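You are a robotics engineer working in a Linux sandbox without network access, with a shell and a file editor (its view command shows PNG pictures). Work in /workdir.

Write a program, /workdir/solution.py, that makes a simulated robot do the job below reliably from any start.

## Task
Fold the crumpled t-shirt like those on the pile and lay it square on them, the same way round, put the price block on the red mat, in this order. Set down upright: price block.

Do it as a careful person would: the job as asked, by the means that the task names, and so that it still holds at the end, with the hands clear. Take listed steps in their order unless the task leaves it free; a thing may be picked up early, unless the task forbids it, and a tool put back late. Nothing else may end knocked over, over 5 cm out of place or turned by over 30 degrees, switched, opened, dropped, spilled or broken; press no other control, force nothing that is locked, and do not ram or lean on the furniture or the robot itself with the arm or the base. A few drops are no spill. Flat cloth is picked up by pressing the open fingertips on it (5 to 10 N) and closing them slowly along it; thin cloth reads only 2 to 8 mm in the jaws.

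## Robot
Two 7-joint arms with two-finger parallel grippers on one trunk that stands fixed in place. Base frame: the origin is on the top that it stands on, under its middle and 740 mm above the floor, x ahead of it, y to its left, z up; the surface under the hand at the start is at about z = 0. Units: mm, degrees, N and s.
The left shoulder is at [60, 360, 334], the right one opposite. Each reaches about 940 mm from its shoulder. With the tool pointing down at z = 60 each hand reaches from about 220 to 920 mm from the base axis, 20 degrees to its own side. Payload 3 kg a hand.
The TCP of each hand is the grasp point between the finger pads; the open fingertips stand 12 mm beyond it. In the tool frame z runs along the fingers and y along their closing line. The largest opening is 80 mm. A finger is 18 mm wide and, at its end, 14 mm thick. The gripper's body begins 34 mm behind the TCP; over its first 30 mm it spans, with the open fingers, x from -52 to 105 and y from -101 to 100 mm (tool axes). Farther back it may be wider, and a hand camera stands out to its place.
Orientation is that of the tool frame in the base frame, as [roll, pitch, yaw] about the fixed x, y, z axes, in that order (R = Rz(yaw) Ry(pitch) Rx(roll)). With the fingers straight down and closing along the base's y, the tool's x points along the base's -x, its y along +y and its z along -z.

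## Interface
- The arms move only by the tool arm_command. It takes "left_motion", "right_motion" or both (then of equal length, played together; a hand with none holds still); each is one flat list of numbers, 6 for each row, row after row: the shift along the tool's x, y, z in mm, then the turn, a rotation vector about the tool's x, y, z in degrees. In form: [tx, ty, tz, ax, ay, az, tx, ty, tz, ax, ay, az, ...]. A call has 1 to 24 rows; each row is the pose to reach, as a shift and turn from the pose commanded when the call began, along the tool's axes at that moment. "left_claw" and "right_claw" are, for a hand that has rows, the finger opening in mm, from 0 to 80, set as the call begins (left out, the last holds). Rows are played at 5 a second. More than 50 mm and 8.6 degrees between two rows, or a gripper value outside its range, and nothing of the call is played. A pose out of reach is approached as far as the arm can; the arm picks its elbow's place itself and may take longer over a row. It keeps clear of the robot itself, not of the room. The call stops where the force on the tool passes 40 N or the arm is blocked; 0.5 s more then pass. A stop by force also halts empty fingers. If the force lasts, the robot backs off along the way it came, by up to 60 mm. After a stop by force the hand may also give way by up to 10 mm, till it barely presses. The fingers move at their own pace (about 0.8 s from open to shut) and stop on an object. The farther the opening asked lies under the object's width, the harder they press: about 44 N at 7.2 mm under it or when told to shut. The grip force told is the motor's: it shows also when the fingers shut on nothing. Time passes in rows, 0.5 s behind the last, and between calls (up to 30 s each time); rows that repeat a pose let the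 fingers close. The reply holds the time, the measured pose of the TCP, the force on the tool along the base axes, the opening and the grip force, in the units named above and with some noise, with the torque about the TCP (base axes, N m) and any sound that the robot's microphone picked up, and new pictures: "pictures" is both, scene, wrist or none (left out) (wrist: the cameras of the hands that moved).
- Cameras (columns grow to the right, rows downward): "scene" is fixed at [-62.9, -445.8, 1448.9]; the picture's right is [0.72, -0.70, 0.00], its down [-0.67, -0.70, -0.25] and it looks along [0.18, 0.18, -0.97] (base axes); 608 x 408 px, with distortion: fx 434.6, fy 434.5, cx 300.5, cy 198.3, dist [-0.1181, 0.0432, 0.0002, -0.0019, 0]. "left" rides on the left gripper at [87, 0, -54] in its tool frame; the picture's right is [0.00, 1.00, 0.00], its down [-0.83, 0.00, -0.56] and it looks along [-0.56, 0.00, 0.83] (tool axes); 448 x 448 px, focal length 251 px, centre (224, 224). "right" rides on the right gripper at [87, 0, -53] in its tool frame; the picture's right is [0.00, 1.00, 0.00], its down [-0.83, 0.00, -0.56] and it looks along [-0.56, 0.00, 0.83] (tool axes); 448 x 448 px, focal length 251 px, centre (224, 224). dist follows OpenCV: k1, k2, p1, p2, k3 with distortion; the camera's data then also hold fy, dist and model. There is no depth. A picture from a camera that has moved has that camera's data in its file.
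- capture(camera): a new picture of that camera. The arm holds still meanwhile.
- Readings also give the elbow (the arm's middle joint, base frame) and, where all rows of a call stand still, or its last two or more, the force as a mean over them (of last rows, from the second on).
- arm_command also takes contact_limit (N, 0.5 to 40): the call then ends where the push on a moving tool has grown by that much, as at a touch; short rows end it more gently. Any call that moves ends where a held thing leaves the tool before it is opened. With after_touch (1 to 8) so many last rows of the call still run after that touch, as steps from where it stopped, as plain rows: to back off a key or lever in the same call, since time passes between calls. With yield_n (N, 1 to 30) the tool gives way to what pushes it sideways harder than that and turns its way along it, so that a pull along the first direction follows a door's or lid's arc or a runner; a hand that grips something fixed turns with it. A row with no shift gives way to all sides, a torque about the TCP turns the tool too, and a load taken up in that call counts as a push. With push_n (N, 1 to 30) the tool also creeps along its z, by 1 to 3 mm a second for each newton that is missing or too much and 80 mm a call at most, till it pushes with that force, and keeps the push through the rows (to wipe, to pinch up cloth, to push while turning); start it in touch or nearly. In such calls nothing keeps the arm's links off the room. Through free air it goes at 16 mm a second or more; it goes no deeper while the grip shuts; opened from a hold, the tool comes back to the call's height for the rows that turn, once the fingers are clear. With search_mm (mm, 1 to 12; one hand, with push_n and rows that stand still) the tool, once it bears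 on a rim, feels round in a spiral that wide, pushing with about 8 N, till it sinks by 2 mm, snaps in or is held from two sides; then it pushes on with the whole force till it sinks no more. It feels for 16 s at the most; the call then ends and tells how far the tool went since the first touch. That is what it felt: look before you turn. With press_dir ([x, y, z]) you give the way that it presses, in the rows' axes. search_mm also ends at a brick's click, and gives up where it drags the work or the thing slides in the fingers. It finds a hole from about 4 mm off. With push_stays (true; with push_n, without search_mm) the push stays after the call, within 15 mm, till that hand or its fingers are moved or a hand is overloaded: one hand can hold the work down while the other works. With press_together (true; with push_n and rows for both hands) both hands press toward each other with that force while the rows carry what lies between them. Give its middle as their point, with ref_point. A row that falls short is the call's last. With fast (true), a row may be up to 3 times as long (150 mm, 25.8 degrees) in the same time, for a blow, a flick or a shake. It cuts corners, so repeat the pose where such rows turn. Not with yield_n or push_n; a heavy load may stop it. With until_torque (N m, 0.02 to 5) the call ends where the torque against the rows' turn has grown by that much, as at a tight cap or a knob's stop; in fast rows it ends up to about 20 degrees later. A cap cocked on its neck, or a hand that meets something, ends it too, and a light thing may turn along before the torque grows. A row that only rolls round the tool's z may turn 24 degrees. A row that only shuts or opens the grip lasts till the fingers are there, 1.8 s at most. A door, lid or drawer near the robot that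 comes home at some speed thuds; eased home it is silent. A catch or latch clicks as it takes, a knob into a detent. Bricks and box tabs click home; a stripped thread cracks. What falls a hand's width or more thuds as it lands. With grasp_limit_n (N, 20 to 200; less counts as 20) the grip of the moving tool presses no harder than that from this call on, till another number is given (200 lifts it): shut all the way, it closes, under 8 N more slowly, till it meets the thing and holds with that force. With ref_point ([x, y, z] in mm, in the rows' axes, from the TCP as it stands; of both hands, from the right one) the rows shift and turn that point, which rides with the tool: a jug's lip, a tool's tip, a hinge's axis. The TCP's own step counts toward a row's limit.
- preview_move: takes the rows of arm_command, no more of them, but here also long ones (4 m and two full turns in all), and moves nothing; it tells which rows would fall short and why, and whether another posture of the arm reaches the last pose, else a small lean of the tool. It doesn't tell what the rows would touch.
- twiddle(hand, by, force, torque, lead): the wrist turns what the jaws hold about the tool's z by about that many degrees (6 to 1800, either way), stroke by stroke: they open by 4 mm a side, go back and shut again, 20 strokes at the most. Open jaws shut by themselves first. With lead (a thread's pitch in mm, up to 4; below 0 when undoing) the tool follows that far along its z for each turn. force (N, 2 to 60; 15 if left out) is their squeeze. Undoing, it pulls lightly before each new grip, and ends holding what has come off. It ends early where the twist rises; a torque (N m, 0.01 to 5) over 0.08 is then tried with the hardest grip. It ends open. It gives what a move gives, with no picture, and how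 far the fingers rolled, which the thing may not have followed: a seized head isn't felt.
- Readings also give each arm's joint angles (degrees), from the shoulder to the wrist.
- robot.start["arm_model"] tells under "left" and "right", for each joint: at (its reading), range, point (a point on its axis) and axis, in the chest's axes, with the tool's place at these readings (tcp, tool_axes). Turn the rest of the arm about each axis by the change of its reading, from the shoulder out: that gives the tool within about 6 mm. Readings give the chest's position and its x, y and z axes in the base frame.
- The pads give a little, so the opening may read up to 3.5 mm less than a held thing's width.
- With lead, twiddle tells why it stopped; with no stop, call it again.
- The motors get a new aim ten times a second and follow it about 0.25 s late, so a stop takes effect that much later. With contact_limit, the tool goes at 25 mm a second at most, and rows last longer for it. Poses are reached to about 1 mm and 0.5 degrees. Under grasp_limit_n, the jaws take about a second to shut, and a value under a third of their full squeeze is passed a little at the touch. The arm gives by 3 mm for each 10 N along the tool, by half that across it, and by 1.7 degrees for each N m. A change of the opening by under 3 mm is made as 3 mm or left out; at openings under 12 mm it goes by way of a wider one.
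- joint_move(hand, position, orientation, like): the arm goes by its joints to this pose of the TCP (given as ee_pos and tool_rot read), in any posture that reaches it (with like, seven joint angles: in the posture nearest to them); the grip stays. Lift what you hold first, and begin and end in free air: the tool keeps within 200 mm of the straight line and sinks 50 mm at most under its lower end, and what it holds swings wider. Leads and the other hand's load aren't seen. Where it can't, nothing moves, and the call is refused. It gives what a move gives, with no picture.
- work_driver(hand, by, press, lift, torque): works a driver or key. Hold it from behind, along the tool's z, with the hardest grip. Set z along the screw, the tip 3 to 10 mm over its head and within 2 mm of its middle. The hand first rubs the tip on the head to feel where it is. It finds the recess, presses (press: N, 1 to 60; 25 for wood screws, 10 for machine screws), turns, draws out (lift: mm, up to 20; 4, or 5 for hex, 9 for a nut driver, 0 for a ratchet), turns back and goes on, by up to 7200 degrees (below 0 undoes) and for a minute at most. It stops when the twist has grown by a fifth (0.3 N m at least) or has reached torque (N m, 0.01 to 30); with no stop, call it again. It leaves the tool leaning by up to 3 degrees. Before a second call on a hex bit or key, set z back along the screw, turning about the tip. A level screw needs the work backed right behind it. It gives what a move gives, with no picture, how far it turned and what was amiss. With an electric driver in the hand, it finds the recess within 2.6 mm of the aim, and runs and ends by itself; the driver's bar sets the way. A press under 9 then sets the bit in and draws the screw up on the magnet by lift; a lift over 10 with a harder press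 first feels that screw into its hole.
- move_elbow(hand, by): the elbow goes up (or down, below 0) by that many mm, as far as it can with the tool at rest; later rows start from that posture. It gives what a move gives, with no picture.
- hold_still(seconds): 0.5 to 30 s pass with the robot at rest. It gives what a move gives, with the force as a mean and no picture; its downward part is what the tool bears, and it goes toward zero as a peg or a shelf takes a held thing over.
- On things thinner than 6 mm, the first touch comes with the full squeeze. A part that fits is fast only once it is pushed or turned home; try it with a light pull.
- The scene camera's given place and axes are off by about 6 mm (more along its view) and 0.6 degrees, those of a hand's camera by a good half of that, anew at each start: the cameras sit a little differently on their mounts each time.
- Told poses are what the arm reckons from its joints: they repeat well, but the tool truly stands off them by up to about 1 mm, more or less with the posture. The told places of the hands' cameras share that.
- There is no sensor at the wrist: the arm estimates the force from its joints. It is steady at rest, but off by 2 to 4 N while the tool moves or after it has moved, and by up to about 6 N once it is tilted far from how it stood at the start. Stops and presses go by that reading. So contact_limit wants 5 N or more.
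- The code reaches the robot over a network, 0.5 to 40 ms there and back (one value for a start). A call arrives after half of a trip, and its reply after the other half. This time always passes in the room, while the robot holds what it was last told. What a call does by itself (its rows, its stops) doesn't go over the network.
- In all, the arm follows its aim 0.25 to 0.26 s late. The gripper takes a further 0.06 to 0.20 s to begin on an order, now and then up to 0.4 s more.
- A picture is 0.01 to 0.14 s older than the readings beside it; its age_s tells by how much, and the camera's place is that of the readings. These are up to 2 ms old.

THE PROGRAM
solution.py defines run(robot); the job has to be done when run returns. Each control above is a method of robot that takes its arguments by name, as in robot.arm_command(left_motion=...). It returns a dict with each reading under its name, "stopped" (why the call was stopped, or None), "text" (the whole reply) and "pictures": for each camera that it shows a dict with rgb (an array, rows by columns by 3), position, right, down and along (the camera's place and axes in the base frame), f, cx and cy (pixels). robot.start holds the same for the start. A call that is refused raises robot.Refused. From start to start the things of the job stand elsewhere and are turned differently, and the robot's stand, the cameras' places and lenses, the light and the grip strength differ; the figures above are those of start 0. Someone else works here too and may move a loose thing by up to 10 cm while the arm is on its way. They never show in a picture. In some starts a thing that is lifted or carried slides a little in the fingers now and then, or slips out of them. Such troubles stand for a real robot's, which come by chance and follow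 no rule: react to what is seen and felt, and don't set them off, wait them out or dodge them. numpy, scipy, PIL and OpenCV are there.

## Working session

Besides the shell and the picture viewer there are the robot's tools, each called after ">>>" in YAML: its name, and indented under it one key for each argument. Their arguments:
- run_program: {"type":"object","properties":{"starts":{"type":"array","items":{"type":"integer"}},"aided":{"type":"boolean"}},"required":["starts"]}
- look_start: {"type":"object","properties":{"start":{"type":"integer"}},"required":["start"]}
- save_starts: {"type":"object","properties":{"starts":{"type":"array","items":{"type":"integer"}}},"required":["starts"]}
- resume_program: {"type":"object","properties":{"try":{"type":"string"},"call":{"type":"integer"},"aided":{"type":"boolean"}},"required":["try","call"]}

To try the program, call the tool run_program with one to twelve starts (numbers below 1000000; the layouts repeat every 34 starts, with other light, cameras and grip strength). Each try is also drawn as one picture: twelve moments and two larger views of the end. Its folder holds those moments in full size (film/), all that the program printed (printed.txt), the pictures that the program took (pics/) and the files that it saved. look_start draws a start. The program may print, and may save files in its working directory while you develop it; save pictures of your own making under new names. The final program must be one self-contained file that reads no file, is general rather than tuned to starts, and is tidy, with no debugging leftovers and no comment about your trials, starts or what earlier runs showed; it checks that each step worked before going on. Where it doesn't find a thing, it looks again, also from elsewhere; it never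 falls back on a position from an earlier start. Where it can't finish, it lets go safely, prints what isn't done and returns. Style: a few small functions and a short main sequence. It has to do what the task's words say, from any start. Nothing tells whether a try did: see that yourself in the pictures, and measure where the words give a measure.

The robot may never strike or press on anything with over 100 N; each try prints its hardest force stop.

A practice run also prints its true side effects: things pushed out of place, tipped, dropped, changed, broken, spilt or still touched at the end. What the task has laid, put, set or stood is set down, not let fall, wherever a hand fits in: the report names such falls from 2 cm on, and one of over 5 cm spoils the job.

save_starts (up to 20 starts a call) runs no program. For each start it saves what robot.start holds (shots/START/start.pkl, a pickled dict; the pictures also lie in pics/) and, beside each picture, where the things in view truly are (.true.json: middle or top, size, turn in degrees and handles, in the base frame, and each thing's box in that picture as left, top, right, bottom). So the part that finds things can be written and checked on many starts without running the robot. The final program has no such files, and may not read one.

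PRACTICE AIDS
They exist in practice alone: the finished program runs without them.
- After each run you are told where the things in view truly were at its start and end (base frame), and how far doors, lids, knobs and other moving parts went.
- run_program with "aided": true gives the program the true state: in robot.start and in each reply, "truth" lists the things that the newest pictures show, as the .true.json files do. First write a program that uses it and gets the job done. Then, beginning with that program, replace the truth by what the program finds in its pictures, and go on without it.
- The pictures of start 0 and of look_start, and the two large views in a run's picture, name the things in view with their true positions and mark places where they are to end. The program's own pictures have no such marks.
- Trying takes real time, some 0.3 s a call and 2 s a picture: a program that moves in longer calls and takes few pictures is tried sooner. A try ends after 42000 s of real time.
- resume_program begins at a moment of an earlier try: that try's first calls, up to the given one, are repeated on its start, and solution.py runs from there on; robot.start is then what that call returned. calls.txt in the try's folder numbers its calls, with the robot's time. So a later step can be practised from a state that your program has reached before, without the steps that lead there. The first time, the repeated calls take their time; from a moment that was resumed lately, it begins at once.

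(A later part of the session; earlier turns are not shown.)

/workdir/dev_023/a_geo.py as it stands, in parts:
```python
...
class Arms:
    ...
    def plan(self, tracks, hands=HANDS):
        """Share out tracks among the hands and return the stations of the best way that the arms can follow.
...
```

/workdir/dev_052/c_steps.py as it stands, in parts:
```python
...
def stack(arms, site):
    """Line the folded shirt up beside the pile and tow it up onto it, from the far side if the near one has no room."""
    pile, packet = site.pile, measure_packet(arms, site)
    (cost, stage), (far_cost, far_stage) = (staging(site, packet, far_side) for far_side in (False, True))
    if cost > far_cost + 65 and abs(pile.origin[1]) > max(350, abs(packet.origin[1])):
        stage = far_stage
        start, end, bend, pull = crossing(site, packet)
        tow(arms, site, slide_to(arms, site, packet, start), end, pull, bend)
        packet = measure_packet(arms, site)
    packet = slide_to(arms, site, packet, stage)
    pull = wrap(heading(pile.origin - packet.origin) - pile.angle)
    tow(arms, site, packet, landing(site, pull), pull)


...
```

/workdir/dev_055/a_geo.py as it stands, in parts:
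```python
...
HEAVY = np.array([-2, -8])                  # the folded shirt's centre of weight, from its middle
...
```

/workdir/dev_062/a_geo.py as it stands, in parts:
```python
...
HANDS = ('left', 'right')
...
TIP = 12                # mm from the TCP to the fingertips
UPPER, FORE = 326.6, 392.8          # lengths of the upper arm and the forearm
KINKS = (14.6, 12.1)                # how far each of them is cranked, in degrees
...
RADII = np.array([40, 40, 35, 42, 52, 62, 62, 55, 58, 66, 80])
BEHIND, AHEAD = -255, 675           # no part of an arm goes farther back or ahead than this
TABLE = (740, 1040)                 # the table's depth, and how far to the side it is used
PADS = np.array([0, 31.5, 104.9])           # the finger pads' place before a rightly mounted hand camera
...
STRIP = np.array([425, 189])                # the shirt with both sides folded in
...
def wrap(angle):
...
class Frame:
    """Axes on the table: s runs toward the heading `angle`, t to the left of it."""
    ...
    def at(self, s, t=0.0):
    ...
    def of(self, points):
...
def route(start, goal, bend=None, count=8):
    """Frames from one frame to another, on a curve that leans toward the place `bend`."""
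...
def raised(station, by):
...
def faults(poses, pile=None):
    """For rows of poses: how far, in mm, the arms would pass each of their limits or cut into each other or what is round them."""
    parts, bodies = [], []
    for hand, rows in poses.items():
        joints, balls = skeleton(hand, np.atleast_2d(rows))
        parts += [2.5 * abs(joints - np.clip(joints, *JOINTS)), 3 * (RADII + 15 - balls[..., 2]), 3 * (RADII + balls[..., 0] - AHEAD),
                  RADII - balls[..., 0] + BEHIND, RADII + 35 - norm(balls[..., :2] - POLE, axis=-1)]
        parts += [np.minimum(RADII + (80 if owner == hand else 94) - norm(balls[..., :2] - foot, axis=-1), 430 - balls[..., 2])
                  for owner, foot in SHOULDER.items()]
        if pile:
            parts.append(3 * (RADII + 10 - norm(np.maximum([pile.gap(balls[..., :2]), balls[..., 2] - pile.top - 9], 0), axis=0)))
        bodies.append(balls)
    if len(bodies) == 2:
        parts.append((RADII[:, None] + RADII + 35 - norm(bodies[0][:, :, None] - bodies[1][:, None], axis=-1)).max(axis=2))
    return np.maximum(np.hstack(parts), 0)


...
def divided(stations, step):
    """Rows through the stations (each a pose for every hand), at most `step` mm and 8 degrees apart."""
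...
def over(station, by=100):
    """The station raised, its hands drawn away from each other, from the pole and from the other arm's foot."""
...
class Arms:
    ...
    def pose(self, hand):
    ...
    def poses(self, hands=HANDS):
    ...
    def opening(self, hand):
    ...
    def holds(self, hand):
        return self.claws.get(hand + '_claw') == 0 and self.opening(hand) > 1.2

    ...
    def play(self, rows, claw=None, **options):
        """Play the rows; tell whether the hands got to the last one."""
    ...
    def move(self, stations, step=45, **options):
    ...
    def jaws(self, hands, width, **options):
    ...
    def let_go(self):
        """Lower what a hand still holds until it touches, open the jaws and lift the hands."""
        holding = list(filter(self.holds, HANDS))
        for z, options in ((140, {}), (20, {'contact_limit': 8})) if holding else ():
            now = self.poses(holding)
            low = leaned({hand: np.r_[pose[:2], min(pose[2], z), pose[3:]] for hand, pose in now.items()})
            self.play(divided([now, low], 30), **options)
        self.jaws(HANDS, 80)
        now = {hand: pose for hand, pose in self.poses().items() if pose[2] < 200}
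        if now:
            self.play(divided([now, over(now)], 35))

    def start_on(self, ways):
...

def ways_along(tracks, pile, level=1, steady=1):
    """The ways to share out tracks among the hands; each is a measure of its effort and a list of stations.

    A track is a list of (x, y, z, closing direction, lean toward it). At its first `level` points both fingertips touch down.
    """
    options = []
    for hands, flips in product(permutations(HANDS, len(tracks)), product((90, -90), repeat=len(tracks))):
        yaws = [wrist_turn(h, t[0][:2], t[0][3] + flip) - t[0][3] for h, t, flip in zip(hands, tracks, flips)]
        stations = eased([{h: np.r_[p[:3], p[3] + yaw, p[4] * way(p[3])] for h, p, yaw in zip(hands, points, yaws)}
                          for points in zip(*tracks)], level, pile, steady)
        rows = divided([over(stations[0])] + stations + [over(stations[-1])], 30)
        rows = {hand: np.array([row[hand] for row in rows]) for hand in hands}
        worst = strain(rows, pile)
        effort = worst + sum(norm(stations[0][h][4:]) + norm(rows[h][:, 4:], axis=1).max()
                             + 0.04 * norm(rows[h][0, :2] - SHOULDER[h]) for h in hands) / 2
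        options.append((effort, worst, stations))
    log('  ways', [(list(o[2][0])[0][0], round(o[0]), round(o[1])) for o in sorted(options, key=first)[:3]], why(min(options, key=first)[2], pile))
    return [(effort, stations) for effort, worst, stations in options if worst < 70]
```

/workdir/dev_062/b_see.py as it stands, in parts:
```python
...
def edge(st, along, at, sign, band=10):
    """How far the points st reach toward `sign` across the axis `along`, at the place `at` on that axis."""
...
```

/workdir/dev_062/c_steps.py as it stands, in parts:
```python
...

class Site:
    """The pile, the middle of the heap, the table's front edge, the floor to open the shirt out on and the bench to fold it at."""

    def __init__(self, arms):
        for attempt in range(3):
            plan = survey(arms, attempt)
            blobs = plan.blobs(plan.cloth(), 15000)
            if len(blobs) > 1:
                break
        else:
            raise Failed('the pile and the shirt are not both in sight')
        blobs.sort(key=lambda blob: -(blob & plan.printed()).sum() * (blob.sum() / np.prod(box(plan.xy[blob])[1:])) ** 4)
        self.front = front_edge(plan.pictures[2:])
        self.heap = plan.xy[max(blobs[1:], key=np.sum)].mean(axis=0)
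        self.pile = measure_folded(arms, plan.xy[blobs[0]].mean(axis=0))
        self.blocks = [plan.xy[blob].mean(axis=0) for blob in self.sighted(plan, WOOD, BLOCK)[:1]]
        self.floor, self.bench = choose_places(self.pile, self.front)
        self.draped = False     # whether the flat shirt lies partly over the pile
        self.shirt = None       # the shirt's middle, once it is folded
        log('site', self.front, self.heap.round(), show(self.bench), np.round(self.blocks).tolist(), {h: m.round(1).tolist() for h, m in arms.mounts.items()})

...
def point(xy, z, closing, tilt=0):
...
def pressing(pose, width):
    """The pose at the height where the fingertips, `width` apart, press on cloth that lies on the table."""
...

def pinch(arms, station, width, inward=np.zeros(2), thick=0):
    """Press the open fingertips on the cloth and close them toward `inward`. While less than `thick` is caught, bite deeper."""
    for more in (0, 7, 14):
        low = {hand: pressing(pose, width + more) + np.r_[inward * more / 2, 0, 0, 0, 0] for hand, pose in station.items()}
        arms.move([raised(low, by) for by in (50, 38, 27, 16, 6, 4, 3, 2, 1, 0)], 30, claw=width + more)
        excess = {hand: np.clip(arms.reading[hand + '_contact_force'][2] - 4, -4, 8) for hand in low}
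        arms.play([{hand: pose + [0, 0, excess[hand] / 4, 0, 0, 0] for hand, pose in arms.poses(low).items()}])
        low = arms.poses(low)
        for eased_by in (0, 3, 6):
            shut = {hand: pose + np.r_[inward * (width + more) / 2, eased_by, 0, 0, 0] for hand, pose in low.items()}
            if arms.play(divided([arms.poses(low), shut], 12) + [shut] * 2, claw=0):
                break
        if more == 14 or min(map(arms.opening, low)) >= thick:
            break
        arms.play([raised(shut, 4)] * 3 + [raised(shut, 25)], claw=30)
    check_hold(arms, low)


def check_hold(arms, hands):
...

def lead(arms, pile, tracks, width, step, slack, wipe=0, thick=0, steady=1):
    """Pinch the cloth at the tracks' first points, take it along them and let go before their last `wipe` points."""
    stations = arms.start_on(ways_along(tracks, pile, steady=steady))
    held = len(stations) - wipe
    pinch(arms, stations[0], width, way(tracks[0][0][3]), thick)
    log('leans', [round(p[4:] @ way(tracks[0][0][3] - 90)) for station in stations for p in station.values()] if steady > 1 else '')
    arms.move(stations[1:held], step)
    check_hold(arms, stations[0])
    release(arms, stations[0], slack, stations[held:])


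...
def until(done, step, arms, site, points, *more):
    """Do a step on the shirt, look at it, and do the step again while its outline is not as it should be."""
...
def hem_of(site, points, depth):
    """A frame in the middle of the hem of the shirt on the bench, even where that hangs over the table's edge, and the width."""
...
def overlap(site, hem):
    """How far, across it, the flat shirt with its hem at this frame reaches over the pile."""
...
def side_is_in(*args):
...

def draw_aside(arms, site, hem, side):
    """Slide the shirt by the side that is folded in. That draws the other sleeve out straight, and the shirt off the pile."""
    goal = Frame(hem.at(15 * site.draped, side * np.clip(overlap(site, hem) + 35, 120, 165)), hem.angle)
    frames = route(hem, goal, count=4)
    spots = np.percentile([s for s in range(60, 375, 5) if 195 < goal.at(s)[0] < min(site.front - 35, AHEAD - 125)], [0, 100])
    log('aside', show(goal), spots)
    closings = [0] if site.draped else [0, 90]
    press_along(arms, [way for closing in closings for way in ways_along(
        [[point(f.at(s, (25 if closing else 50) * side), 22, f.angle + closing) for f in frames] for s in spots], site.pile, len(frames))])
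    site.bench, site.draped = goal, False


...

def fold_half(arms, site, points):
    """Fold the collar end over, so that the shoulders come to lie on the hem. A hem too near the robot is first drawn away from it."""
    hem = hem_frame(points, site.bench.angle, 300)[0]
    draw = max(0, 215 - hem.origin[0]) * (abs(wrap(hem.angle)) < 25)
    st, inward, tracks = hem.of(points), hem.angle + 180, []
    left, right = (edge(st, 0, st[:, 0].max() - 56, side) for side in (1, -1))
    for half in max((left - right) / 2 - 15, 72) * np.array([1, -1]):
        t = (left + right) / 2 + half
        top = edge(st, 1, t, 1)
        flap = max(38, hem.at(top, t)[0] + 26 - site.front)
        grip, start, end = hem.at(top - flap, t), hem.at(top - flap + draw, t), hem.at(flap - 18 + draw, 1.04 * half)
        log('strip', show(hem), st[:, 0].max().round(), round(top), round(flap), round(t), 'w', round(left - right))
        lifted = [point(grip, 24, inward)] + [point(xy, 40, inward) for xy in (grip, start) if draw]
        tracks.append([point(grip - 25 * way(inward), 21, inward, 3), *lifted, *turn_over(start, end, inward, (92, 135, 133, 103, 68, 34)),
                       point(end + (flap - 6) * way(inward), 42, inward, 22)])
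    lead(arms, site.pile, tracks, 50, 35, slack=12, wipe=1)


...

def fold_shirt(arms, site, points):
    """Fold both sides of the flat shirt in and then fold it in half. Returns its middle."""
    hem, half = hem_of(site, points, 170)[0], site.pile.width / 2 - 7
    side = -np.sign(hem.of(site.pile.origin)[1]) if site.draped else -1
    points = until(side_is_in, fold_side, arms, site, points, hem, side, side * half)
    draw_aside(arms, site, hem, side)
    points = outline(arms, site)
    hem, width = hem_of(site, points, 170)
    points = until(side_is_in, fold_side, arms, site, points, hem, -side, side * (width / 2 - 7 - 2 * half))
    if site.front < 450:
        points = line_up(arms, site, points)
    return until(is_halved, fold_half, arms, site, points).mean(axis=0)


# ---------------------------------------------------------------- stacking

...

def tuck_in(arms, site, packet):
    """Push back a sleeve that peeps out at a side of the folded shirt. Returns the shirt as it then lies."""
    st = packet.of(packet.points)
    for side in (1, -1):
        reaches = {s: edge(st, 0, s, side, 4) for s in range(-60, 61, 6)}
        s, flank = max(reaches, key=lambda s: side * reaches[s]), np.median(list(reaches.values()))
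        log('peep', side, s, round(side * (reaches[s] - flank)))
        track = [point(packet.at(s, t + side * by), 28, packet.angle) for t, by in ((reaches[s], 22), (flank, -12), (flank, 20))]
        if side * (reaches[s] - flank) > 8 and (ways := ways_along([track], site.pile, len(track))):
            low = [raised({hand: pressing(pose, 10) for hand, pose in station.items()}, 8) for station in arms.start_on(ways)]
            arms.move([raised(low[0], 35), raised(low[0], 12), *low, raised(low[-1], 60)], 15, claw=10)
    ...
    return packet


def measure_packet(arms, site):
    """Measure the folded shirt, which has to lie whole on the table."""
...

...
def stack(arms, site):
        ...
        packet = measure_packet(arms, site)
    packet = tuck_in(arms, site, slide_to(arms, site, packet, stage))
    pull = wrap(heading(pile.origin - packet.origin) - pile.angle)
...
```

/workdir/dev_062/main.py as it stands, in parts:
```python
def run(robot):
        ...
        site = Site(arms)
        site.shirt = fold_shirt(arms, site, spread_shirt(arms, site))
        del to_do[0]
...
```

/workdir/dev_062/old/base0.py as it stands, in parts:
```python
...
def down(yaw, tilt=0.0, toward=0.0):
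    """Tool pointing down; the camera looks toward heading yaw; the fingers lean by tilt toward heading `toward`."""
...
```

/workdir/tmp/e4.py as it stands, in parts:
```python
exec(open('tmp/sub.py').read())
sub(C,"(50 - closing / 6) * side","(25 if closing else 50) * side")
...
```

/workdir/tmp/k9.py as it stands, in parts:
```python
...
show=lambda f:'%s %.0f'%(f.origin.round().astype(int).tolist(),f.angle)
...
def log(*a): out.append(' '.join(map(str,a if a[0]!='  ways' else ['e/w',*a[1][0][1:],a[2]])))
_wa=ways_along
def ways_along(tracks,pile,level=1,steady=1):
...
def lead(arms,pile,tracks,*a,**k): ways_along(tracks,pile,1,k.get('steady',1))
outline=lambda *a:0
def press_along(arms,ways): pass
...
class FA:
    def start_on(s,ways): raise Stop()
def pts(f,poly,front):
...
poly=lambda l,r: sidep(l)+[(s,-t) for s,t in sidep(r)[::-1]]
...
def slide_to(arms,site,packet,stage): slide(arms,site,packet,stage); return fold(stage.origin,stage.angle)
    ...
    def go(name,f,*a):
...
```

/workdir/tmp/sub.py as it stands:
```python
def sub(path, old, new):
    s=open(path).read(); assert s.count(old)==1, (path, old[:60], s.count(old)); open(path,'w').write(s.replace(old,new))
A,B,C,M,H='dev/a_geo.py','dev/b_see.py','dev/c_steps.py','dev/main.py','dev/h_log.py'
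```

View /workdir/tmp/v.jpg

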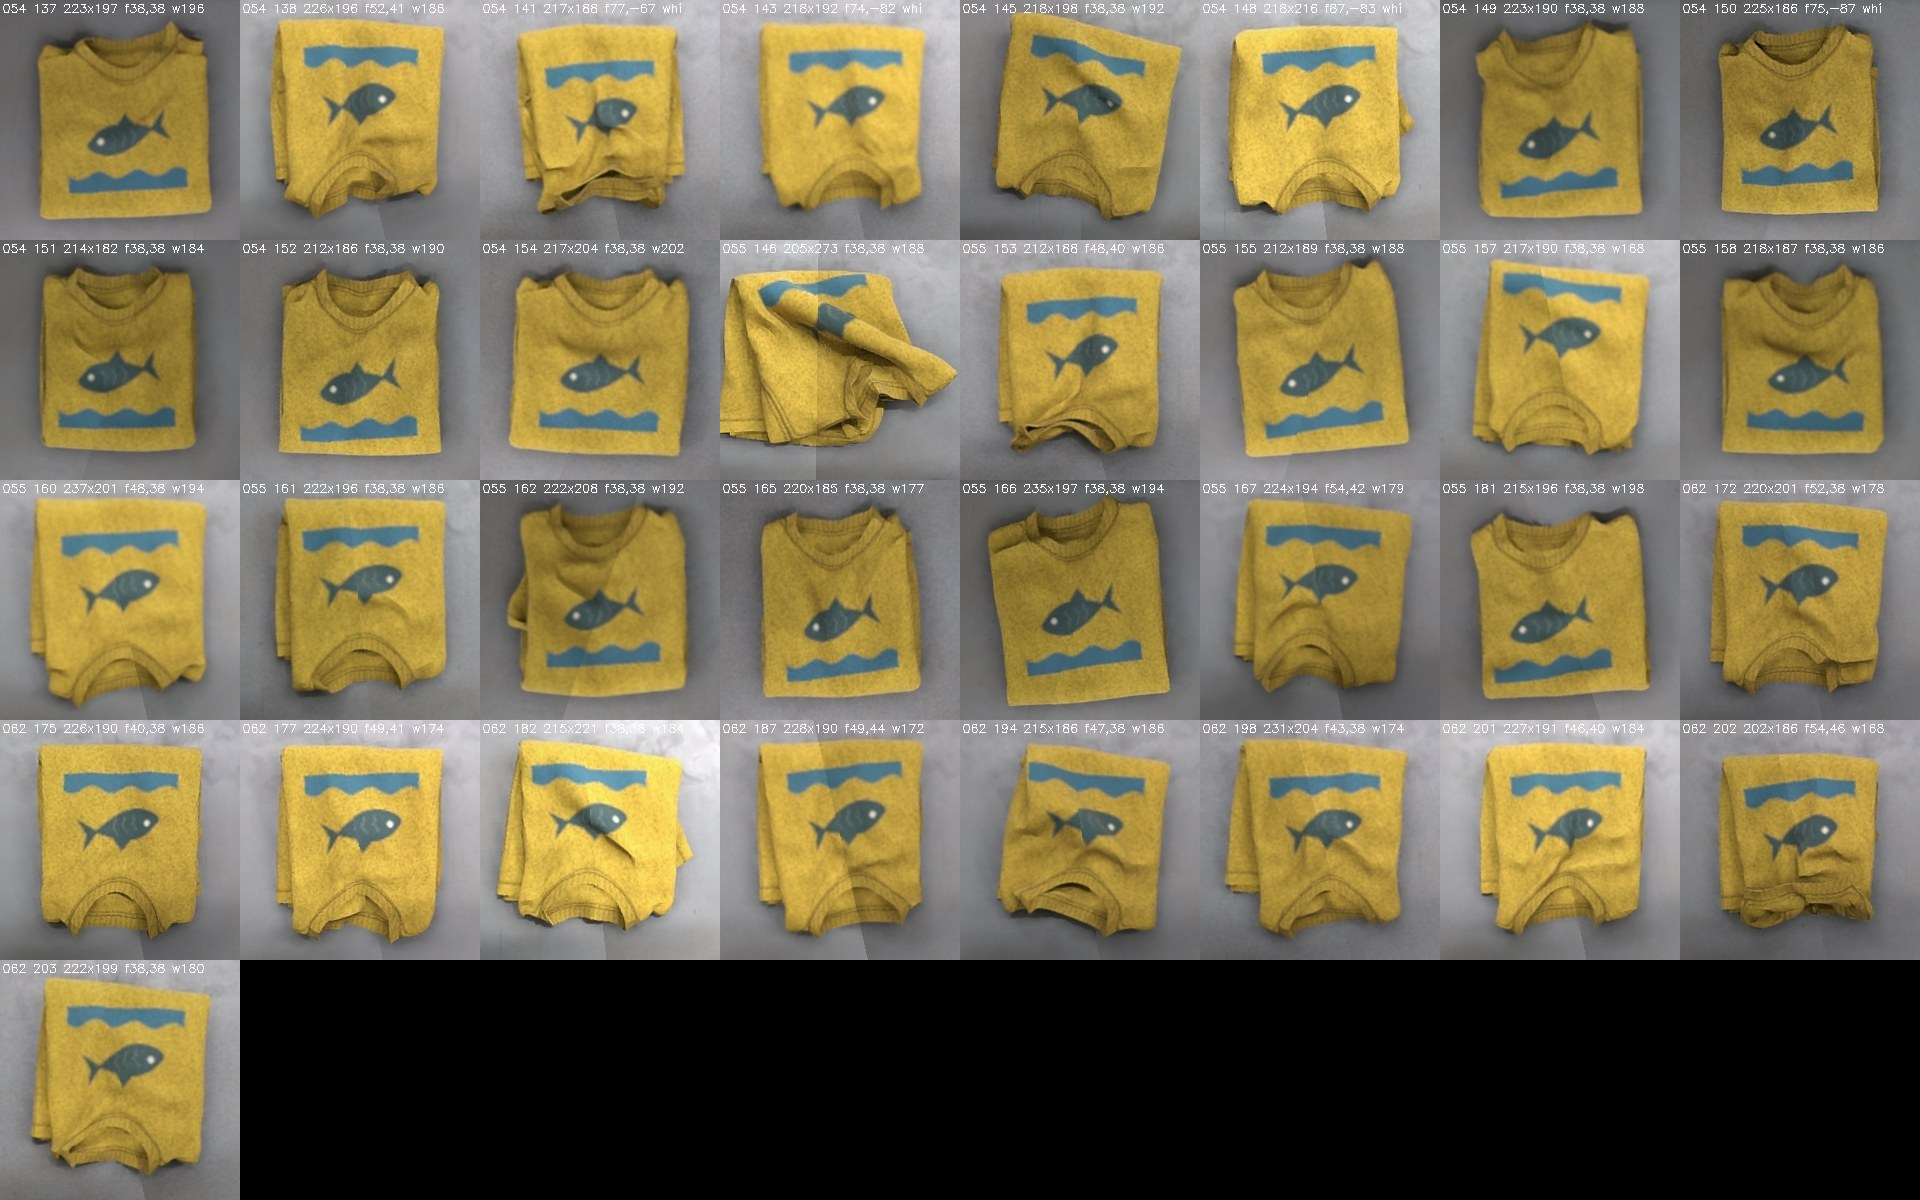

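```bash
cd /workdir; for r in 053_start129 050_start129 049_start95; do grep -A16 '^place' runs/$r/log.txt | grep -v shot | cut -c1-180 | head -9; done; sed -n 1,60p tmp/k9.py | cut -c1-220
```

```text
place [ 276. -124.] 3.5 340 [276. -24.] 69.5 40
  ways [(('l', (-90, -90)), 113, 24), (('l', (90, -90)), 116, 24), (('l', (90, 90)), 118, 40)] 
  ways [(('r', (90, 90)), 81, 26), (('r', (-90, 90)), 84, 26), (('r', (-90, -90)), 91, 19)] row 3/22 [('r:j4', 25), ('arms.h2', 5), ('l:table.cam', 2)] [[191, -129, 24, 184, -4, 0]
97 joi 0 l t=187.2 real=1610  l(388 -118 124) F-1 o79.8 j37,19,99,17 r(267 -265 400) F1 o80.0 j-53,7,151,-9
98 joi 0 r t=189.7 real=1612  l(388 -118 124) F0 o79.8 j37,19,99,18 r(188 -130 124) F1 o80.0 j-13,-4,167,10
100 arm 7  t=193.7 real=1624  l(387 -117 24) F1 o79.8 j41,15,108,9 r(192 -130 24) F2 o80.0 j-37,116,164,94
101 arm 9 push_n t=196.0 real=1665  l(383 -118 18) F9 o79.8 j41,15,109,9 r(191 -130 17) F9 o79.9 j-39,118,164,97
102 arm 14 push_n t=199.3 real=1721  l(314 77 16) F11 o79.5 j20,8,155,32 r(244 -105 18) F6 o80.0 j-16,163,162,27
     ['right hand out of reach, approached as far as the arm can: row 14 (row 14: joint 3, 7 at its end (1 is at the shoulder); short by 3.0 mm and 3.0 degrees)']
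place [269.   1.] 5.0 371 [269.   1.] 77.0 31
  ways [(('l', (90, 90)), 124, 46), (('l', (-90, -90)), 125, 39), (('l', (90, -90)), 128, 40)] row 10/24 [('arms.h-', 39), ('l:j6', 15), ('arms.h2', 15)] [[218, -37, 20, -239, 11, 
  ways [(('r', (-90, 90)), 41, 3), (('r', (90, 90)), 41, 4), (('r', (-90, -90)), 53, 12)] 
96 joi 0 r t=185.5 real=1751  l(258 150 400) F1 o79.8 j-46,1,148,-3 r(215 -15 120) F1 o79.8 j-2,28,162,-36
97 joi 0 l t=188.5 real=1758  l(391 12 120) F1 o79.8 j13,8,136,10 r(215 -15 120) F1 o79.8 j-2,28,162,-36
99 arm 4  t=190.0 real=1772  l(388 12 20) F0 o79.8 j27,7,135,7 r(194 -5 20) F1 o79.8 j21,-18,153,-58
100 arm 8 push_n t=192.1 real=1834  l(389 12 17) F10 o79.8 j28,7,135,6 r(195 -5 17) F9 o79.8 j22,-19,152,-58
101 arm 14 push_n t=195.4 real=1925  l(297 118 17) F11 o79.4 j18,4,161,33 r(252 -71 16) F10 o79.9 j21,12,156,-61
102 arm 3  t=196.6 real=1947  l(296 122 93) F0 o79.8 j-1,-38,164,-12 r(252 -74 93) F0 o79.8 j0,54,164,-1
# the whole chain's planning on drawn outlines
exec(open('dev/a_geo.py').read()); exec(open('dev/b_see.py').read()); exec(open('dev/c_steps.py').read()); exec(open('tmp/lay.py').read().split("if __name__")[0])
import sys,time
VARIANT=[1,1]

exec('def why'+open('dev/h_log.py').read().split('def why')[1])
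show=lambda f:'%s %.0f'%(f.origin.round().astype(int).tolist(),f.angle)
out=[]
def log(*a): out.append(' '.join(map(str,a if a[0]!='  ways' else ['e/w',*a[1][0][1:],a[2]])))
_wa=ways_along
def ways_along(tracks,pile,level=1,steady=1):
    w=_wa(tracks,pile,level,steady)
    if w and steady>1: out.append('LEAN %s'%[round(p[4:]@way(tracks[0][0][3]-90)) for s in w[0][1] for p in s.values()])
    if w:
        st=w[0][1]; rows=divided([over(st[0])]+st+[over(st[-1])],30)
        out.append('lean %d j2 %d gap %d'%(max(norm(p[4:]) for r in st for p in r.values()),min(skeleton(h,np.array([r[h] for r in rows]))[0][:,1].min() for h in rows[0]), min(body_gap(np.array([pressing(st[0][h],40)]),L
    return w
def lead(arms,pile,tracks,*a,**k): ways_along(tracks,pile,1,k.get('steady',1))
outline=lambda *a:0
def press_along(arms,ways): pass
class Stop(Exception): pass
class FA:
    def start_on(s,ways): raise Stop()
def pts(f,poly,front):
    m=np.zeros((300,300),np.uint8); cv2.fillPoly(m,[np.int32([(t/2+150,s/2+20) for s,t in poly])],1); i,j=np.nonzero(m)
    P=f.origin+np.c_[(i-20)*2,(j-150)*2]@f.axes; return P[P[:,0]<front+12]
def sidep(open_): return [(0,161),(265,161),(270,205),(365,190),(425,65),(437,50)] if open_ else [(0,92),(412,92),(425,65),(437,50)]
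poly=lambda l,r: sidep(l)+[(s,-t) for s,t in sidep(r)[::-1]]
def fold(o,a,l=222,w=186):
    P=Folded.__new__(Folded); Frame.__init__(P,o,a); P.length,P.width,P.top=l,w,33; P.size=np.array([l,w]); P.rim=P.origin+RIM*P.size@P.axes; return P
def slide_to(arms,site,packet,stage): slide(arms,site,packet,stage); return fold(stage.origin,stage.angle)
steps=sys.argv[1]
for n in map(int,sys.argv[2:]):
    L=LAY[n]; site=Site.__new__(Site); p=L.get('pile') or {10:(255,130,170),23:(215,140,160),25:(190,140,-170),11:(300,-520,0),26:(300,-520,0)}[n]
    P=site.pile=fold(p[:2],p[2],225); site.blocks=[np.array(L['block'][:2])]; F=site.front=L['front']
    LOW=fold(p[:2],p[2],229,189); LOW.top=17
    site.floor,site.bench=choose_places(P,F); b=site.bench; side=int(np.sign(b.of(P.origin)[1]))
    def go(name,f,*a):
        out.clear()
        if name[0] in steps or name=='line':
            try: f(FA(),*a)
            except Stop: pass
            if name[0] in steps: print(n,name,' | '.join(out).replace('np.float64','').replace('  ',' ')[:900])
    heap_lobes=lambda a,p:(np.array([site.floor.origin]),[(0,site.floor.at(0,t)) for t in (108,-108)])
    go('open',open_out,site,np.array([site.floor.origin]),[site.floor.at(0,t)-site.floor.origin for t in (108,-108)])
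    go('flat',lay_flat,site,pts(Frame(site.floor.at(-105),site.floor.angle),[(0,160),(150,160),(150,240),(230,240),(230,-240),(150,-240),(150,-160),(0,-160)],F))
    site.draped=overlap(site,b)>0
    side=-1
    go('side1',fold_side,site,pts(b,poly(1,1),F),b,side,side*86)
    go('line',draw_aside,site,b,side); b=site.bench
    go('side2',fold_side,site,pts(b,[(0,161),(275,161),(290,215),(345,260),(395,165),(425,65),(437,50)]+[(s,-t) for s,t in sidep(0)[::-1]],F),b,-side,-side*86)
    site.heavy=HEAVY
    if F<450: go('line',line_up,site,pts(b,poly(0,0),F)); b=site.bench
    go('half',fold_half,site,pts(b,poly(0,0),F))
    state=[fold(b.at(100+max(0,215-b.origin[0])*(abs(b.angle)<25)),b.angle+180)]; site.shirt=state[0].origin
    def measure_folded(arms,c,beside=None):
        if state: return state.pop(0)
        return fold(c,last_goal[0].angle)
    last_goal=[]; _tow=globals().get('_tow',tow)
    def tow(arms,pile,packet,goal,*a): last_goal[:]=[goal]; _tow(arms,pile,packet,goal,*a)
```

```bash
cd /workdir; python3 - <<'E'
exec(open('tmp/sub.py').read())
s=open(C).read(); i=s.index("def draw_aside("); j=s.index("def fold_half(")
s=s[:i]+'''def slide_shirt(arms, site, hem, goal, side=0):
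    """Slide the shirt by both hands, pressed on one side of it or on its middle, till its hem is at `goal`. Returns its outline."""
    frames = route(hem, goal, count=4)
    spots = np.percentile([s for s in range(60, 375, 5) if 190 < hem.at(s)[0] < min(site.front - 35, AHEAD - 125)], [0, 100])
    log('aside', show(goal), spots)
    closings = [0] if site.draped else [0, 90]
    press_along(arms, [way for closing in closings for way in ways_along(
        [[point(f.at(s, (25 if closing else 50) * side), 22, f.angle + closing) for f in frames] for s in spots], site.pile, len(frames))])
    site.bench, site.draped = goal, False
    return outline(arms, site)


def fold_sides(arms, site, points):
    """Fold one side in, slide the shirt by it, which draws the other sleeve out straight and the shirt off the pile, and fold that side in."""
    hem, half = hem_of(site, points, 170)[0], site.pile.width / 2 - 7
    side = -np.sign(hem.of(site.pile.origin)[1]) if site.draped else -1
    until(side_is_in, fold_side, arms, site, points, hem, side, side * half)
    aside = Frame(hem.at(15 * site.draped, side * np.clip(overlap(site, hem) + 35, 120, 165)), hem.angle)
    points = slide_shirt(arms, site, hem, aside, side)
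    hem, width = hem_of(site, points, 170)
    return until(side_is_in, fold_side, arms, site, points, hem, -side, side * (width / 2 - 7 - 2 * half))


def draw_back(arms, site, points):
    """Slide the strip back between the pole and an arm's foot, till its collar end is on the table; fold in what stands out there."""
    points = slide_shirt(arms, site, hem_of(site, points, 220)[0], Frame((site.front + 15 - STRIP[0], GAP), 0))
    hem, half = hem_of(site, points, 170)[0], site.pile.width / 2 - 7
    for side in (1, -1):
        if not side_is_in(site, points, hem, side, side * half):
            points = until(side_is_in, fold_side, arms, site, points, hem, side, side * half)
    return points


'''+s[j:]
i=s.index("def fold_shirt("); j=s.index("# ---------------------------------------------------------------- stacking")
s=s[:i]+'''def tuck_in(arms, site):
    """Push back a sleeve that peeps out at a side of the folded shirt."""
    packet = measure_packet(arms, site)
    st = packet.of(packet.points)
    for side in (1, -1):
        reaches = {s: edge(st, 0, s, side, 4) for s in range(-60, 49, 6)}
        s, flank = max(reaches, key=lambda s: side * reaches[s]), np.median(list(reaches.values()))
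        log('peep', side, s, round(side * (reaches[s] - flank)))
        if side * (reaches[s] - flank) > 8:
            track = [point(packet.at(s, t + side * by), 28, packet.angle) for t, by in ((reaches[s], 22), (flank, -12), (flank, 20))]
            stations = arms.start_on(ways_along([track], site.pile, len(track), most=35))
            low = [raised({hand: pressing(pose, 10) for hand, pose in station.items()}, 8) for station in stations]
            arms.move([raised(low[0], 35), raised(low[0], 12), *low, raised(low[-1], 60)], 15, claw=10)
            arms.jaws(low[0], 80)


def fold_shirt(arms, site, points):
    """Fold both sides of the flat shirt in and then fold it in half."""
    points = fold_sides(arms, site, points)
    if site.bench.at(STRIP[0])[0] > site.front + 45:
        points = draw_back(arms, site, points)
    site.shirt = until(is_halved, fold_half, arms, site, points).mean(axis=0)
    try:
        tuck_in(arms, site)
    except Failed:
        arms.let_go()


'''+s[j:]
i=s.rindex("def tuck_in("); j=s.index("def measure_packet(")
s=s[:i]+s[j:]
i=s.index("def measure_packet("); j=s.index("def slide_to(")
mp=s[i:j]; s=s[:i]+s[j:]
s=s.replace("class Site:",mp+"class Site:")
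open(C,'w').write(s)
sub(C,"packet = tuck_in(arms, site, slide_to(arms, site, packet, stage))","packet = slide_to(arms, site, packet, stage)")
sub(C,"draw = max(0, 215 - hem.origin[0]) * (abs(wrap(hem.angle)) < 25)","draw = max(0, min(215, site.front - 195) - hem.origin[0])")
sub(C,"lead(arms, site.pile, tracks, 50, 35, slack=12, wipe=1)","lead(arms, site.pile, tracks, 50, 35, slack=12, wipe=1, steady=12)")
sub(M,"site.shirt = fold_shirt(","fold_shirt(")
sub(A,"def ways_along(tracks, pile, level=1, steady=1):","def ways_along(tracks, pile, level=1, steady=1, most=70):")
sub(A,"if worst < 70]","if worst < most]")
sub(A,"each is a measure of its effort and a list of stations.\n","each is a measure of its effort and a list of stations.\n")
sub(A,"At its first `level` points both fingertips touch down.\n","At its first `level` points both fingertips touch down.\n    No way strains the arms more than `most`.\n")
sub(A,"BEHIND, AHEAD = -255, 675           # no part of an arm goes farther back or ahead than this\n",
"AHEAD = 675                         # no part of an arm goes farther ahead than this,\nROOM = {'behind': -255}             # nor farther back than this, unless the table itself does\nGAP = -166                          # the middle of the gap between the pole and the right arm's foot\n")
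sub(A,"balls[..., 0] + BEHIND,","balls[..., 0] + ROOM['behind'],")
sub(C,"        self.heap = plan.xy[max(","        ROOM['behind'] = min(ROOM['behind'], self.front - TABLE[0] + 15)\n        self.heap = plan.xy[max(")
sub(A,'''        self.jaws(HANDS, 80)
        now = {hand: pose for hand, pose in self.poses().items() if pose[2] < 200}
        if now:
            self.play(divided([now, over(now)], 35))
''','''        low = {hand: pose for hand, pose in self.poses().items() if pose[2] < 200}
        if low:
            self.play([raised(low, 3)] * 4 + [raised(low, 35)], claw=[self.opening(hand) + 20 for hand in low])
            self.play(divided([self.poses(low), over(low)], 35), claw=80)
        self.jaws(HANDS, 80)
''')
sub(C,"inward=np.zeros(2), thick=0):","inward=np.zeros(2), thick=CLOTH):")
sub(C,"wipe=0, thick=0, steady=1):","wipe=0, thick=CLOTH, steady=1):")
sub(A,"self.opening(hand) > 1.2","self.opening(hand) >= CLOTH")
sub(A,"UPPER, FORE =","CLOTH = 1.2             # the least opening that shut jaws show with cloth in them\nUPPER, FORE =")
sub(C,"""While less than `thick` is caught, bite deeper.\"\"\"
    for more in (0, 7, 14):""","""A hand that has caught less than `thick` bites deeper.\"\"\"
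    hands = list(station)
    for more in (0, 7, 14):""")
sub(C,"""        if more == 14 or min(map(arms.opening, low)) >= thick:
            break
        arms.play([raised(shut, 4)] * 3 + [raised(shut, 25)], claw=30)
    check_hold(arms, low)""","""        station = {hand: pose for hand, pose in station.items() if arms.opening(hand) < thick}
        if more == 14 or not station:
            break
        log('REBITE', list(station))
        arms.play([raised(arms.poses(station), by) for by in (4, 4, 4, 25)], claw=30)
    check_hold(arms, hands)""")
s=open('tmp/k9.py').read()
s=s.replace("    site.heavy=HEAVY\n","").replace("def ways_along(tracks,pile,level=1,steady=1):\n    w=_wa(tracks,pile,level,steady)","def ways_along(tracks,pile,level=1,steady=1,most=70):\n    w=sorted(_wa(tracks,pile,level,steady,most),key=first)")
s=s.replace("go('line',draw_aside,site,b,side)","go('line',slide_shirt,site,b,Frame(b.at(15*site.draped,side*np.clip(overlap(site,b)+35,120,165)),b.angle),side)")
s=s.replace("go('line',line_up,site,pts(b,poly(0,0),F))","go('line',slide_shirt,site,b,Frame((F+15-STRIP[0],GAP),0))").replace("F=site.front=L['front']","F=site.front=L['front']; ROOM['behind']=min(-255,F-725)")
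s=s.replace("max(0,215-b.origin[0])*(abs(b.angle)<25)","max(0,min(215,F-195)-b.origin[0])")
open('tmp/k9.py','w').write(s)
E
grep -n "STRIP\|cramp" dev/*_*.py | cut -c1-120; tail -8 tmp/k9.py | cut -c1-200; python3 tmp/k9.py lh 0 2 10 27 20 2>&1 | cut -c1-420
```

```text
dev/a_geo.py:42:STRIP = np.array([425, 189])                # the shirt with both sides folded in
dev/a_geo.py:89:def cramp(places, least):
dev/c_steps.py:404:    points = slide_shirt(arms, site, hem_of(site, points, 220)[0], Frame((site.front + 15 - STRIP[0],
dev/c_steps.py:453:    if site.bench.at(STRIP[0])[0] > site.front + 45:
dev/c_steps.py:483:        options.append((cost + cramp([pile.at(*rim_grip(packet, pull, 10))], 185), stage))
    go('half',fold_half,site,pts(b,poly(0,0),F))
    state=[fold(b.at(100+max(0,min(215,F-195)-b.origin[0])),b.angle+180)]; site.shirt=state[0].origin
    def measure_folded(arms,c,beside=None):
        if state: return state.pop(0)
        return fold(c,last_goal[0].angle)
    last_goal=[]; _tow=globals().get('_tow',tow)
    def tow(arms,pile,packet,goal,*a): last_goal[:]=[goal]; _tow(arms,pile,packet,goal,*a)
    go('tow',stack,site)
0 line aside [594, 12] 180 [ 60. 370.] | e/w 22 1 | lean 0 j2 -1 gap 242 | e/w 20 0 | lean 0 j2 -4 gap 220
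0 half strip [594, 12] 180 436.0 417 38 78 w 186 | strip [594, 12] 180 436.0 419 38 -78 w 186 | e/w 68 24 | LEAN [-3, -3, -3, -2, -3, -2, -3, -2, -3, -2, -3, -2, -3, -2, -3, -2, -3, -2] | lean 27 j2 -7 gap 234
2 line aside [69, -120] 0 [125. 365.] | e/w 82 38 row 12/16 [('arms.h2', 32), ('arms.h-', 20), ('l:j1', 0)] [[209, -147, 62, -270, 2, 1], [434, -170, 62, 90, -2, -4]] | lean 12 j2 3 gap 453 | e/w 31 1 | lean 5 j2 6 gap 378
2 half strip [69, -120] 0 412.0 411 38 78 w 186 | strip [69, -120] 0 412.0 411 38 -78 w 186 | e/w 81 20 | LEAN [-10, -8, -10, -8, -10, -8, -10, -8, -10, -8, -10, -8, -10, -8, -10, -9, -10, -9, -10, -9, -10, -9] | lean 33 j2 -12 gap 484
10 line aside [105, -177] 0 [105. 370.] | e/w 46 14 | lean 5 j2 5 gap 45
10 half strip [105, -177] 0 426.0 417 38 78 w 186 | strip [105, -177] 0 426.0 419 38 -78 w 186 | e/w 93 25 row 27/35 [('r:j4', 25), ('l:j1', 0), ('l:j3', 0)] [[235, -96, 34, -90, 0, -10], [235, -258, 34, 90, -20, -9]] | LEAN [-11, -7, -11, -7, -11, -7, -11, -7, -11, -7, -11, -8, -10, -8, -10, -8, -10, -8, -10, -9, -10, -9] | lean 37 j2 -11 gap 87
27 line aside [58, -120] 0 [135. 325.] | e/w 121 44 row 4/16 [('arms.h+', 43), ('l:j6', 5), ('r:table.cam', 5)] [[193, -50, 22, -90, 0, -20], [383, -50, 22, 90, 0, 21]] | lean 21 j2 -1 gap 482 | e/w 45 4 | lean 17 j2 4 gap 462
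27 line aside [9, -166] 0 [135. 325.] | e/w 119 50 row 6/12 [('arms.h-', 38), ('l:pole.f1', 30), ('r:j4', 8)] [[144, -166, 22, -270, 0, -27], [334, -166, 22, 90, 0, 21]] | lean 26 j2 -6 gap 593 | e/w 51 5 | lean 20 j2 3 gap 555
27 half strip [9, -166] 0 420.0 417 38 78 w 186 | strip [9, -166] 0 420.0 417 38 -78 w 186 | e/w 88 24 | LEAN [-11, -7, -11, -7, -11, -7, -11, -7, -11, -8, -11, -8, -10, -8, -10, -9, -10, -9, -10, -9, -10, -9] | lean 37 j2 -11 gap 563
20 line aside [58, -120] 0 [135. 275.] | e/w 157 74 row 11/17 [('arms.h+', 59), ('arms.h0', 26), ('l:table.cam', 23)] [[193, -170, 22, -90, 0, -25], [333, -170, 22, 90, 0, 24]] | e/w 63 7 | lean 31 j2 6 gap 377
20 line aside [-37, -166] 0 [135. 275.] | e/w 182 105 row 12/18 [('arms.h-', 77), ('r:j4', 49), ('arms.h0', 35)] [[98, -166, 22, 90, 0, -3], [238, -166, 22, -270, 0, -36]] | e/w 97 23 | lean 41 j2 7 gap 472
20 half strip [-37, -166] 0 420.0 417 38 78 w 186 | strip [-37, -166] 0 420.0 417 38 -78 w 186 | e/w 101 28 row 30/38 [('r:j4', 28), ('l:j1', 0), ('l:j3', 0)] [[198, -85, 34, -90, 0, -15], [198, -247, 34, 90, -20, -17]] | LEAN [-15, -15, -15, -15, -15, -15, -15, -15, -15, -15, -15, -15, -15, -16, -15, -16, -15, -17, -15, -17, -15, -17] | lean 39 j2 -9 gap 475
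```

```bash
cd /workdir; ls; ls dev; wc -l dev/*.py; cat dev/main.py
```

```text
__pycache__
dev
dev_023
dev_029
dev_031
dev_039
dev_043
dev_045
dev_046
dev_049
dev_050
dev_051
dev_052
dev_055
dev_062
pics
runs
shots
solution.py
start0
tmp
a_geo.py
b_see.py
c_steps.py
final.py
h_log.py
kin.py
main.py
mk.sh
model.py
old
r0.py
r1.py
r10.py
r11.py
r12.py
r2.py
r3.py
r4.py
r5.py
r6.py
r7.py
r7lib.py
r8.py
r9.py
  394 dev/a_geo.py
  130 dev/b_see.py
  663 dev/c_steps.py
    7 dev/final.py
   51 dev/h_log.py
   38 dev/kin.py
   22 dev/main.py
    1 dev/model.py
   39 dev/r0.py
   26 dev/r1.py
   27 dev/r10.py
   18 dev/r11.py
   17 dev/r12.py
   28 dev/r2.py
   19 dev/r3.py
   11 dev/r4.py
    6 dev/r5.py
   32 dev/r6.py
    3 dev/r7.py
   41 dev/r7lib.py
   19 dev/r8.py
   19 dev/r9.py
 1611 total


def run(robot):
    robot = Spy(robot)
    arms = Arms(robot)
    to_do = ['fold the shirt', 'lay it square on the pile', 'put the price block on the red mat']
    try:
        arms.draw_in()
        site = Site(arms)
        fold_shirt(arms, site, spread_shirt(arms, site))
        del to_do[0]
        site.pile = measure_folded(arms, site.pile.origin)
        retried(arms, stack, site)
        square = lies_square(arms, site)
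        to_do = to_do[square:]
        retried(arms, move_block, site)
        print('Done.' if square else 'Not done: the shirt lies on the pile, but not quite square.')
    except (Failed, robot.Refused) as failure:
        print('Stopped, because %s. Not done: %s.' % (failure, '; '.join(to_do)))
        arms.let_go()
    with suppress(Failed, robot.Refused):
        arms.travel({})
```

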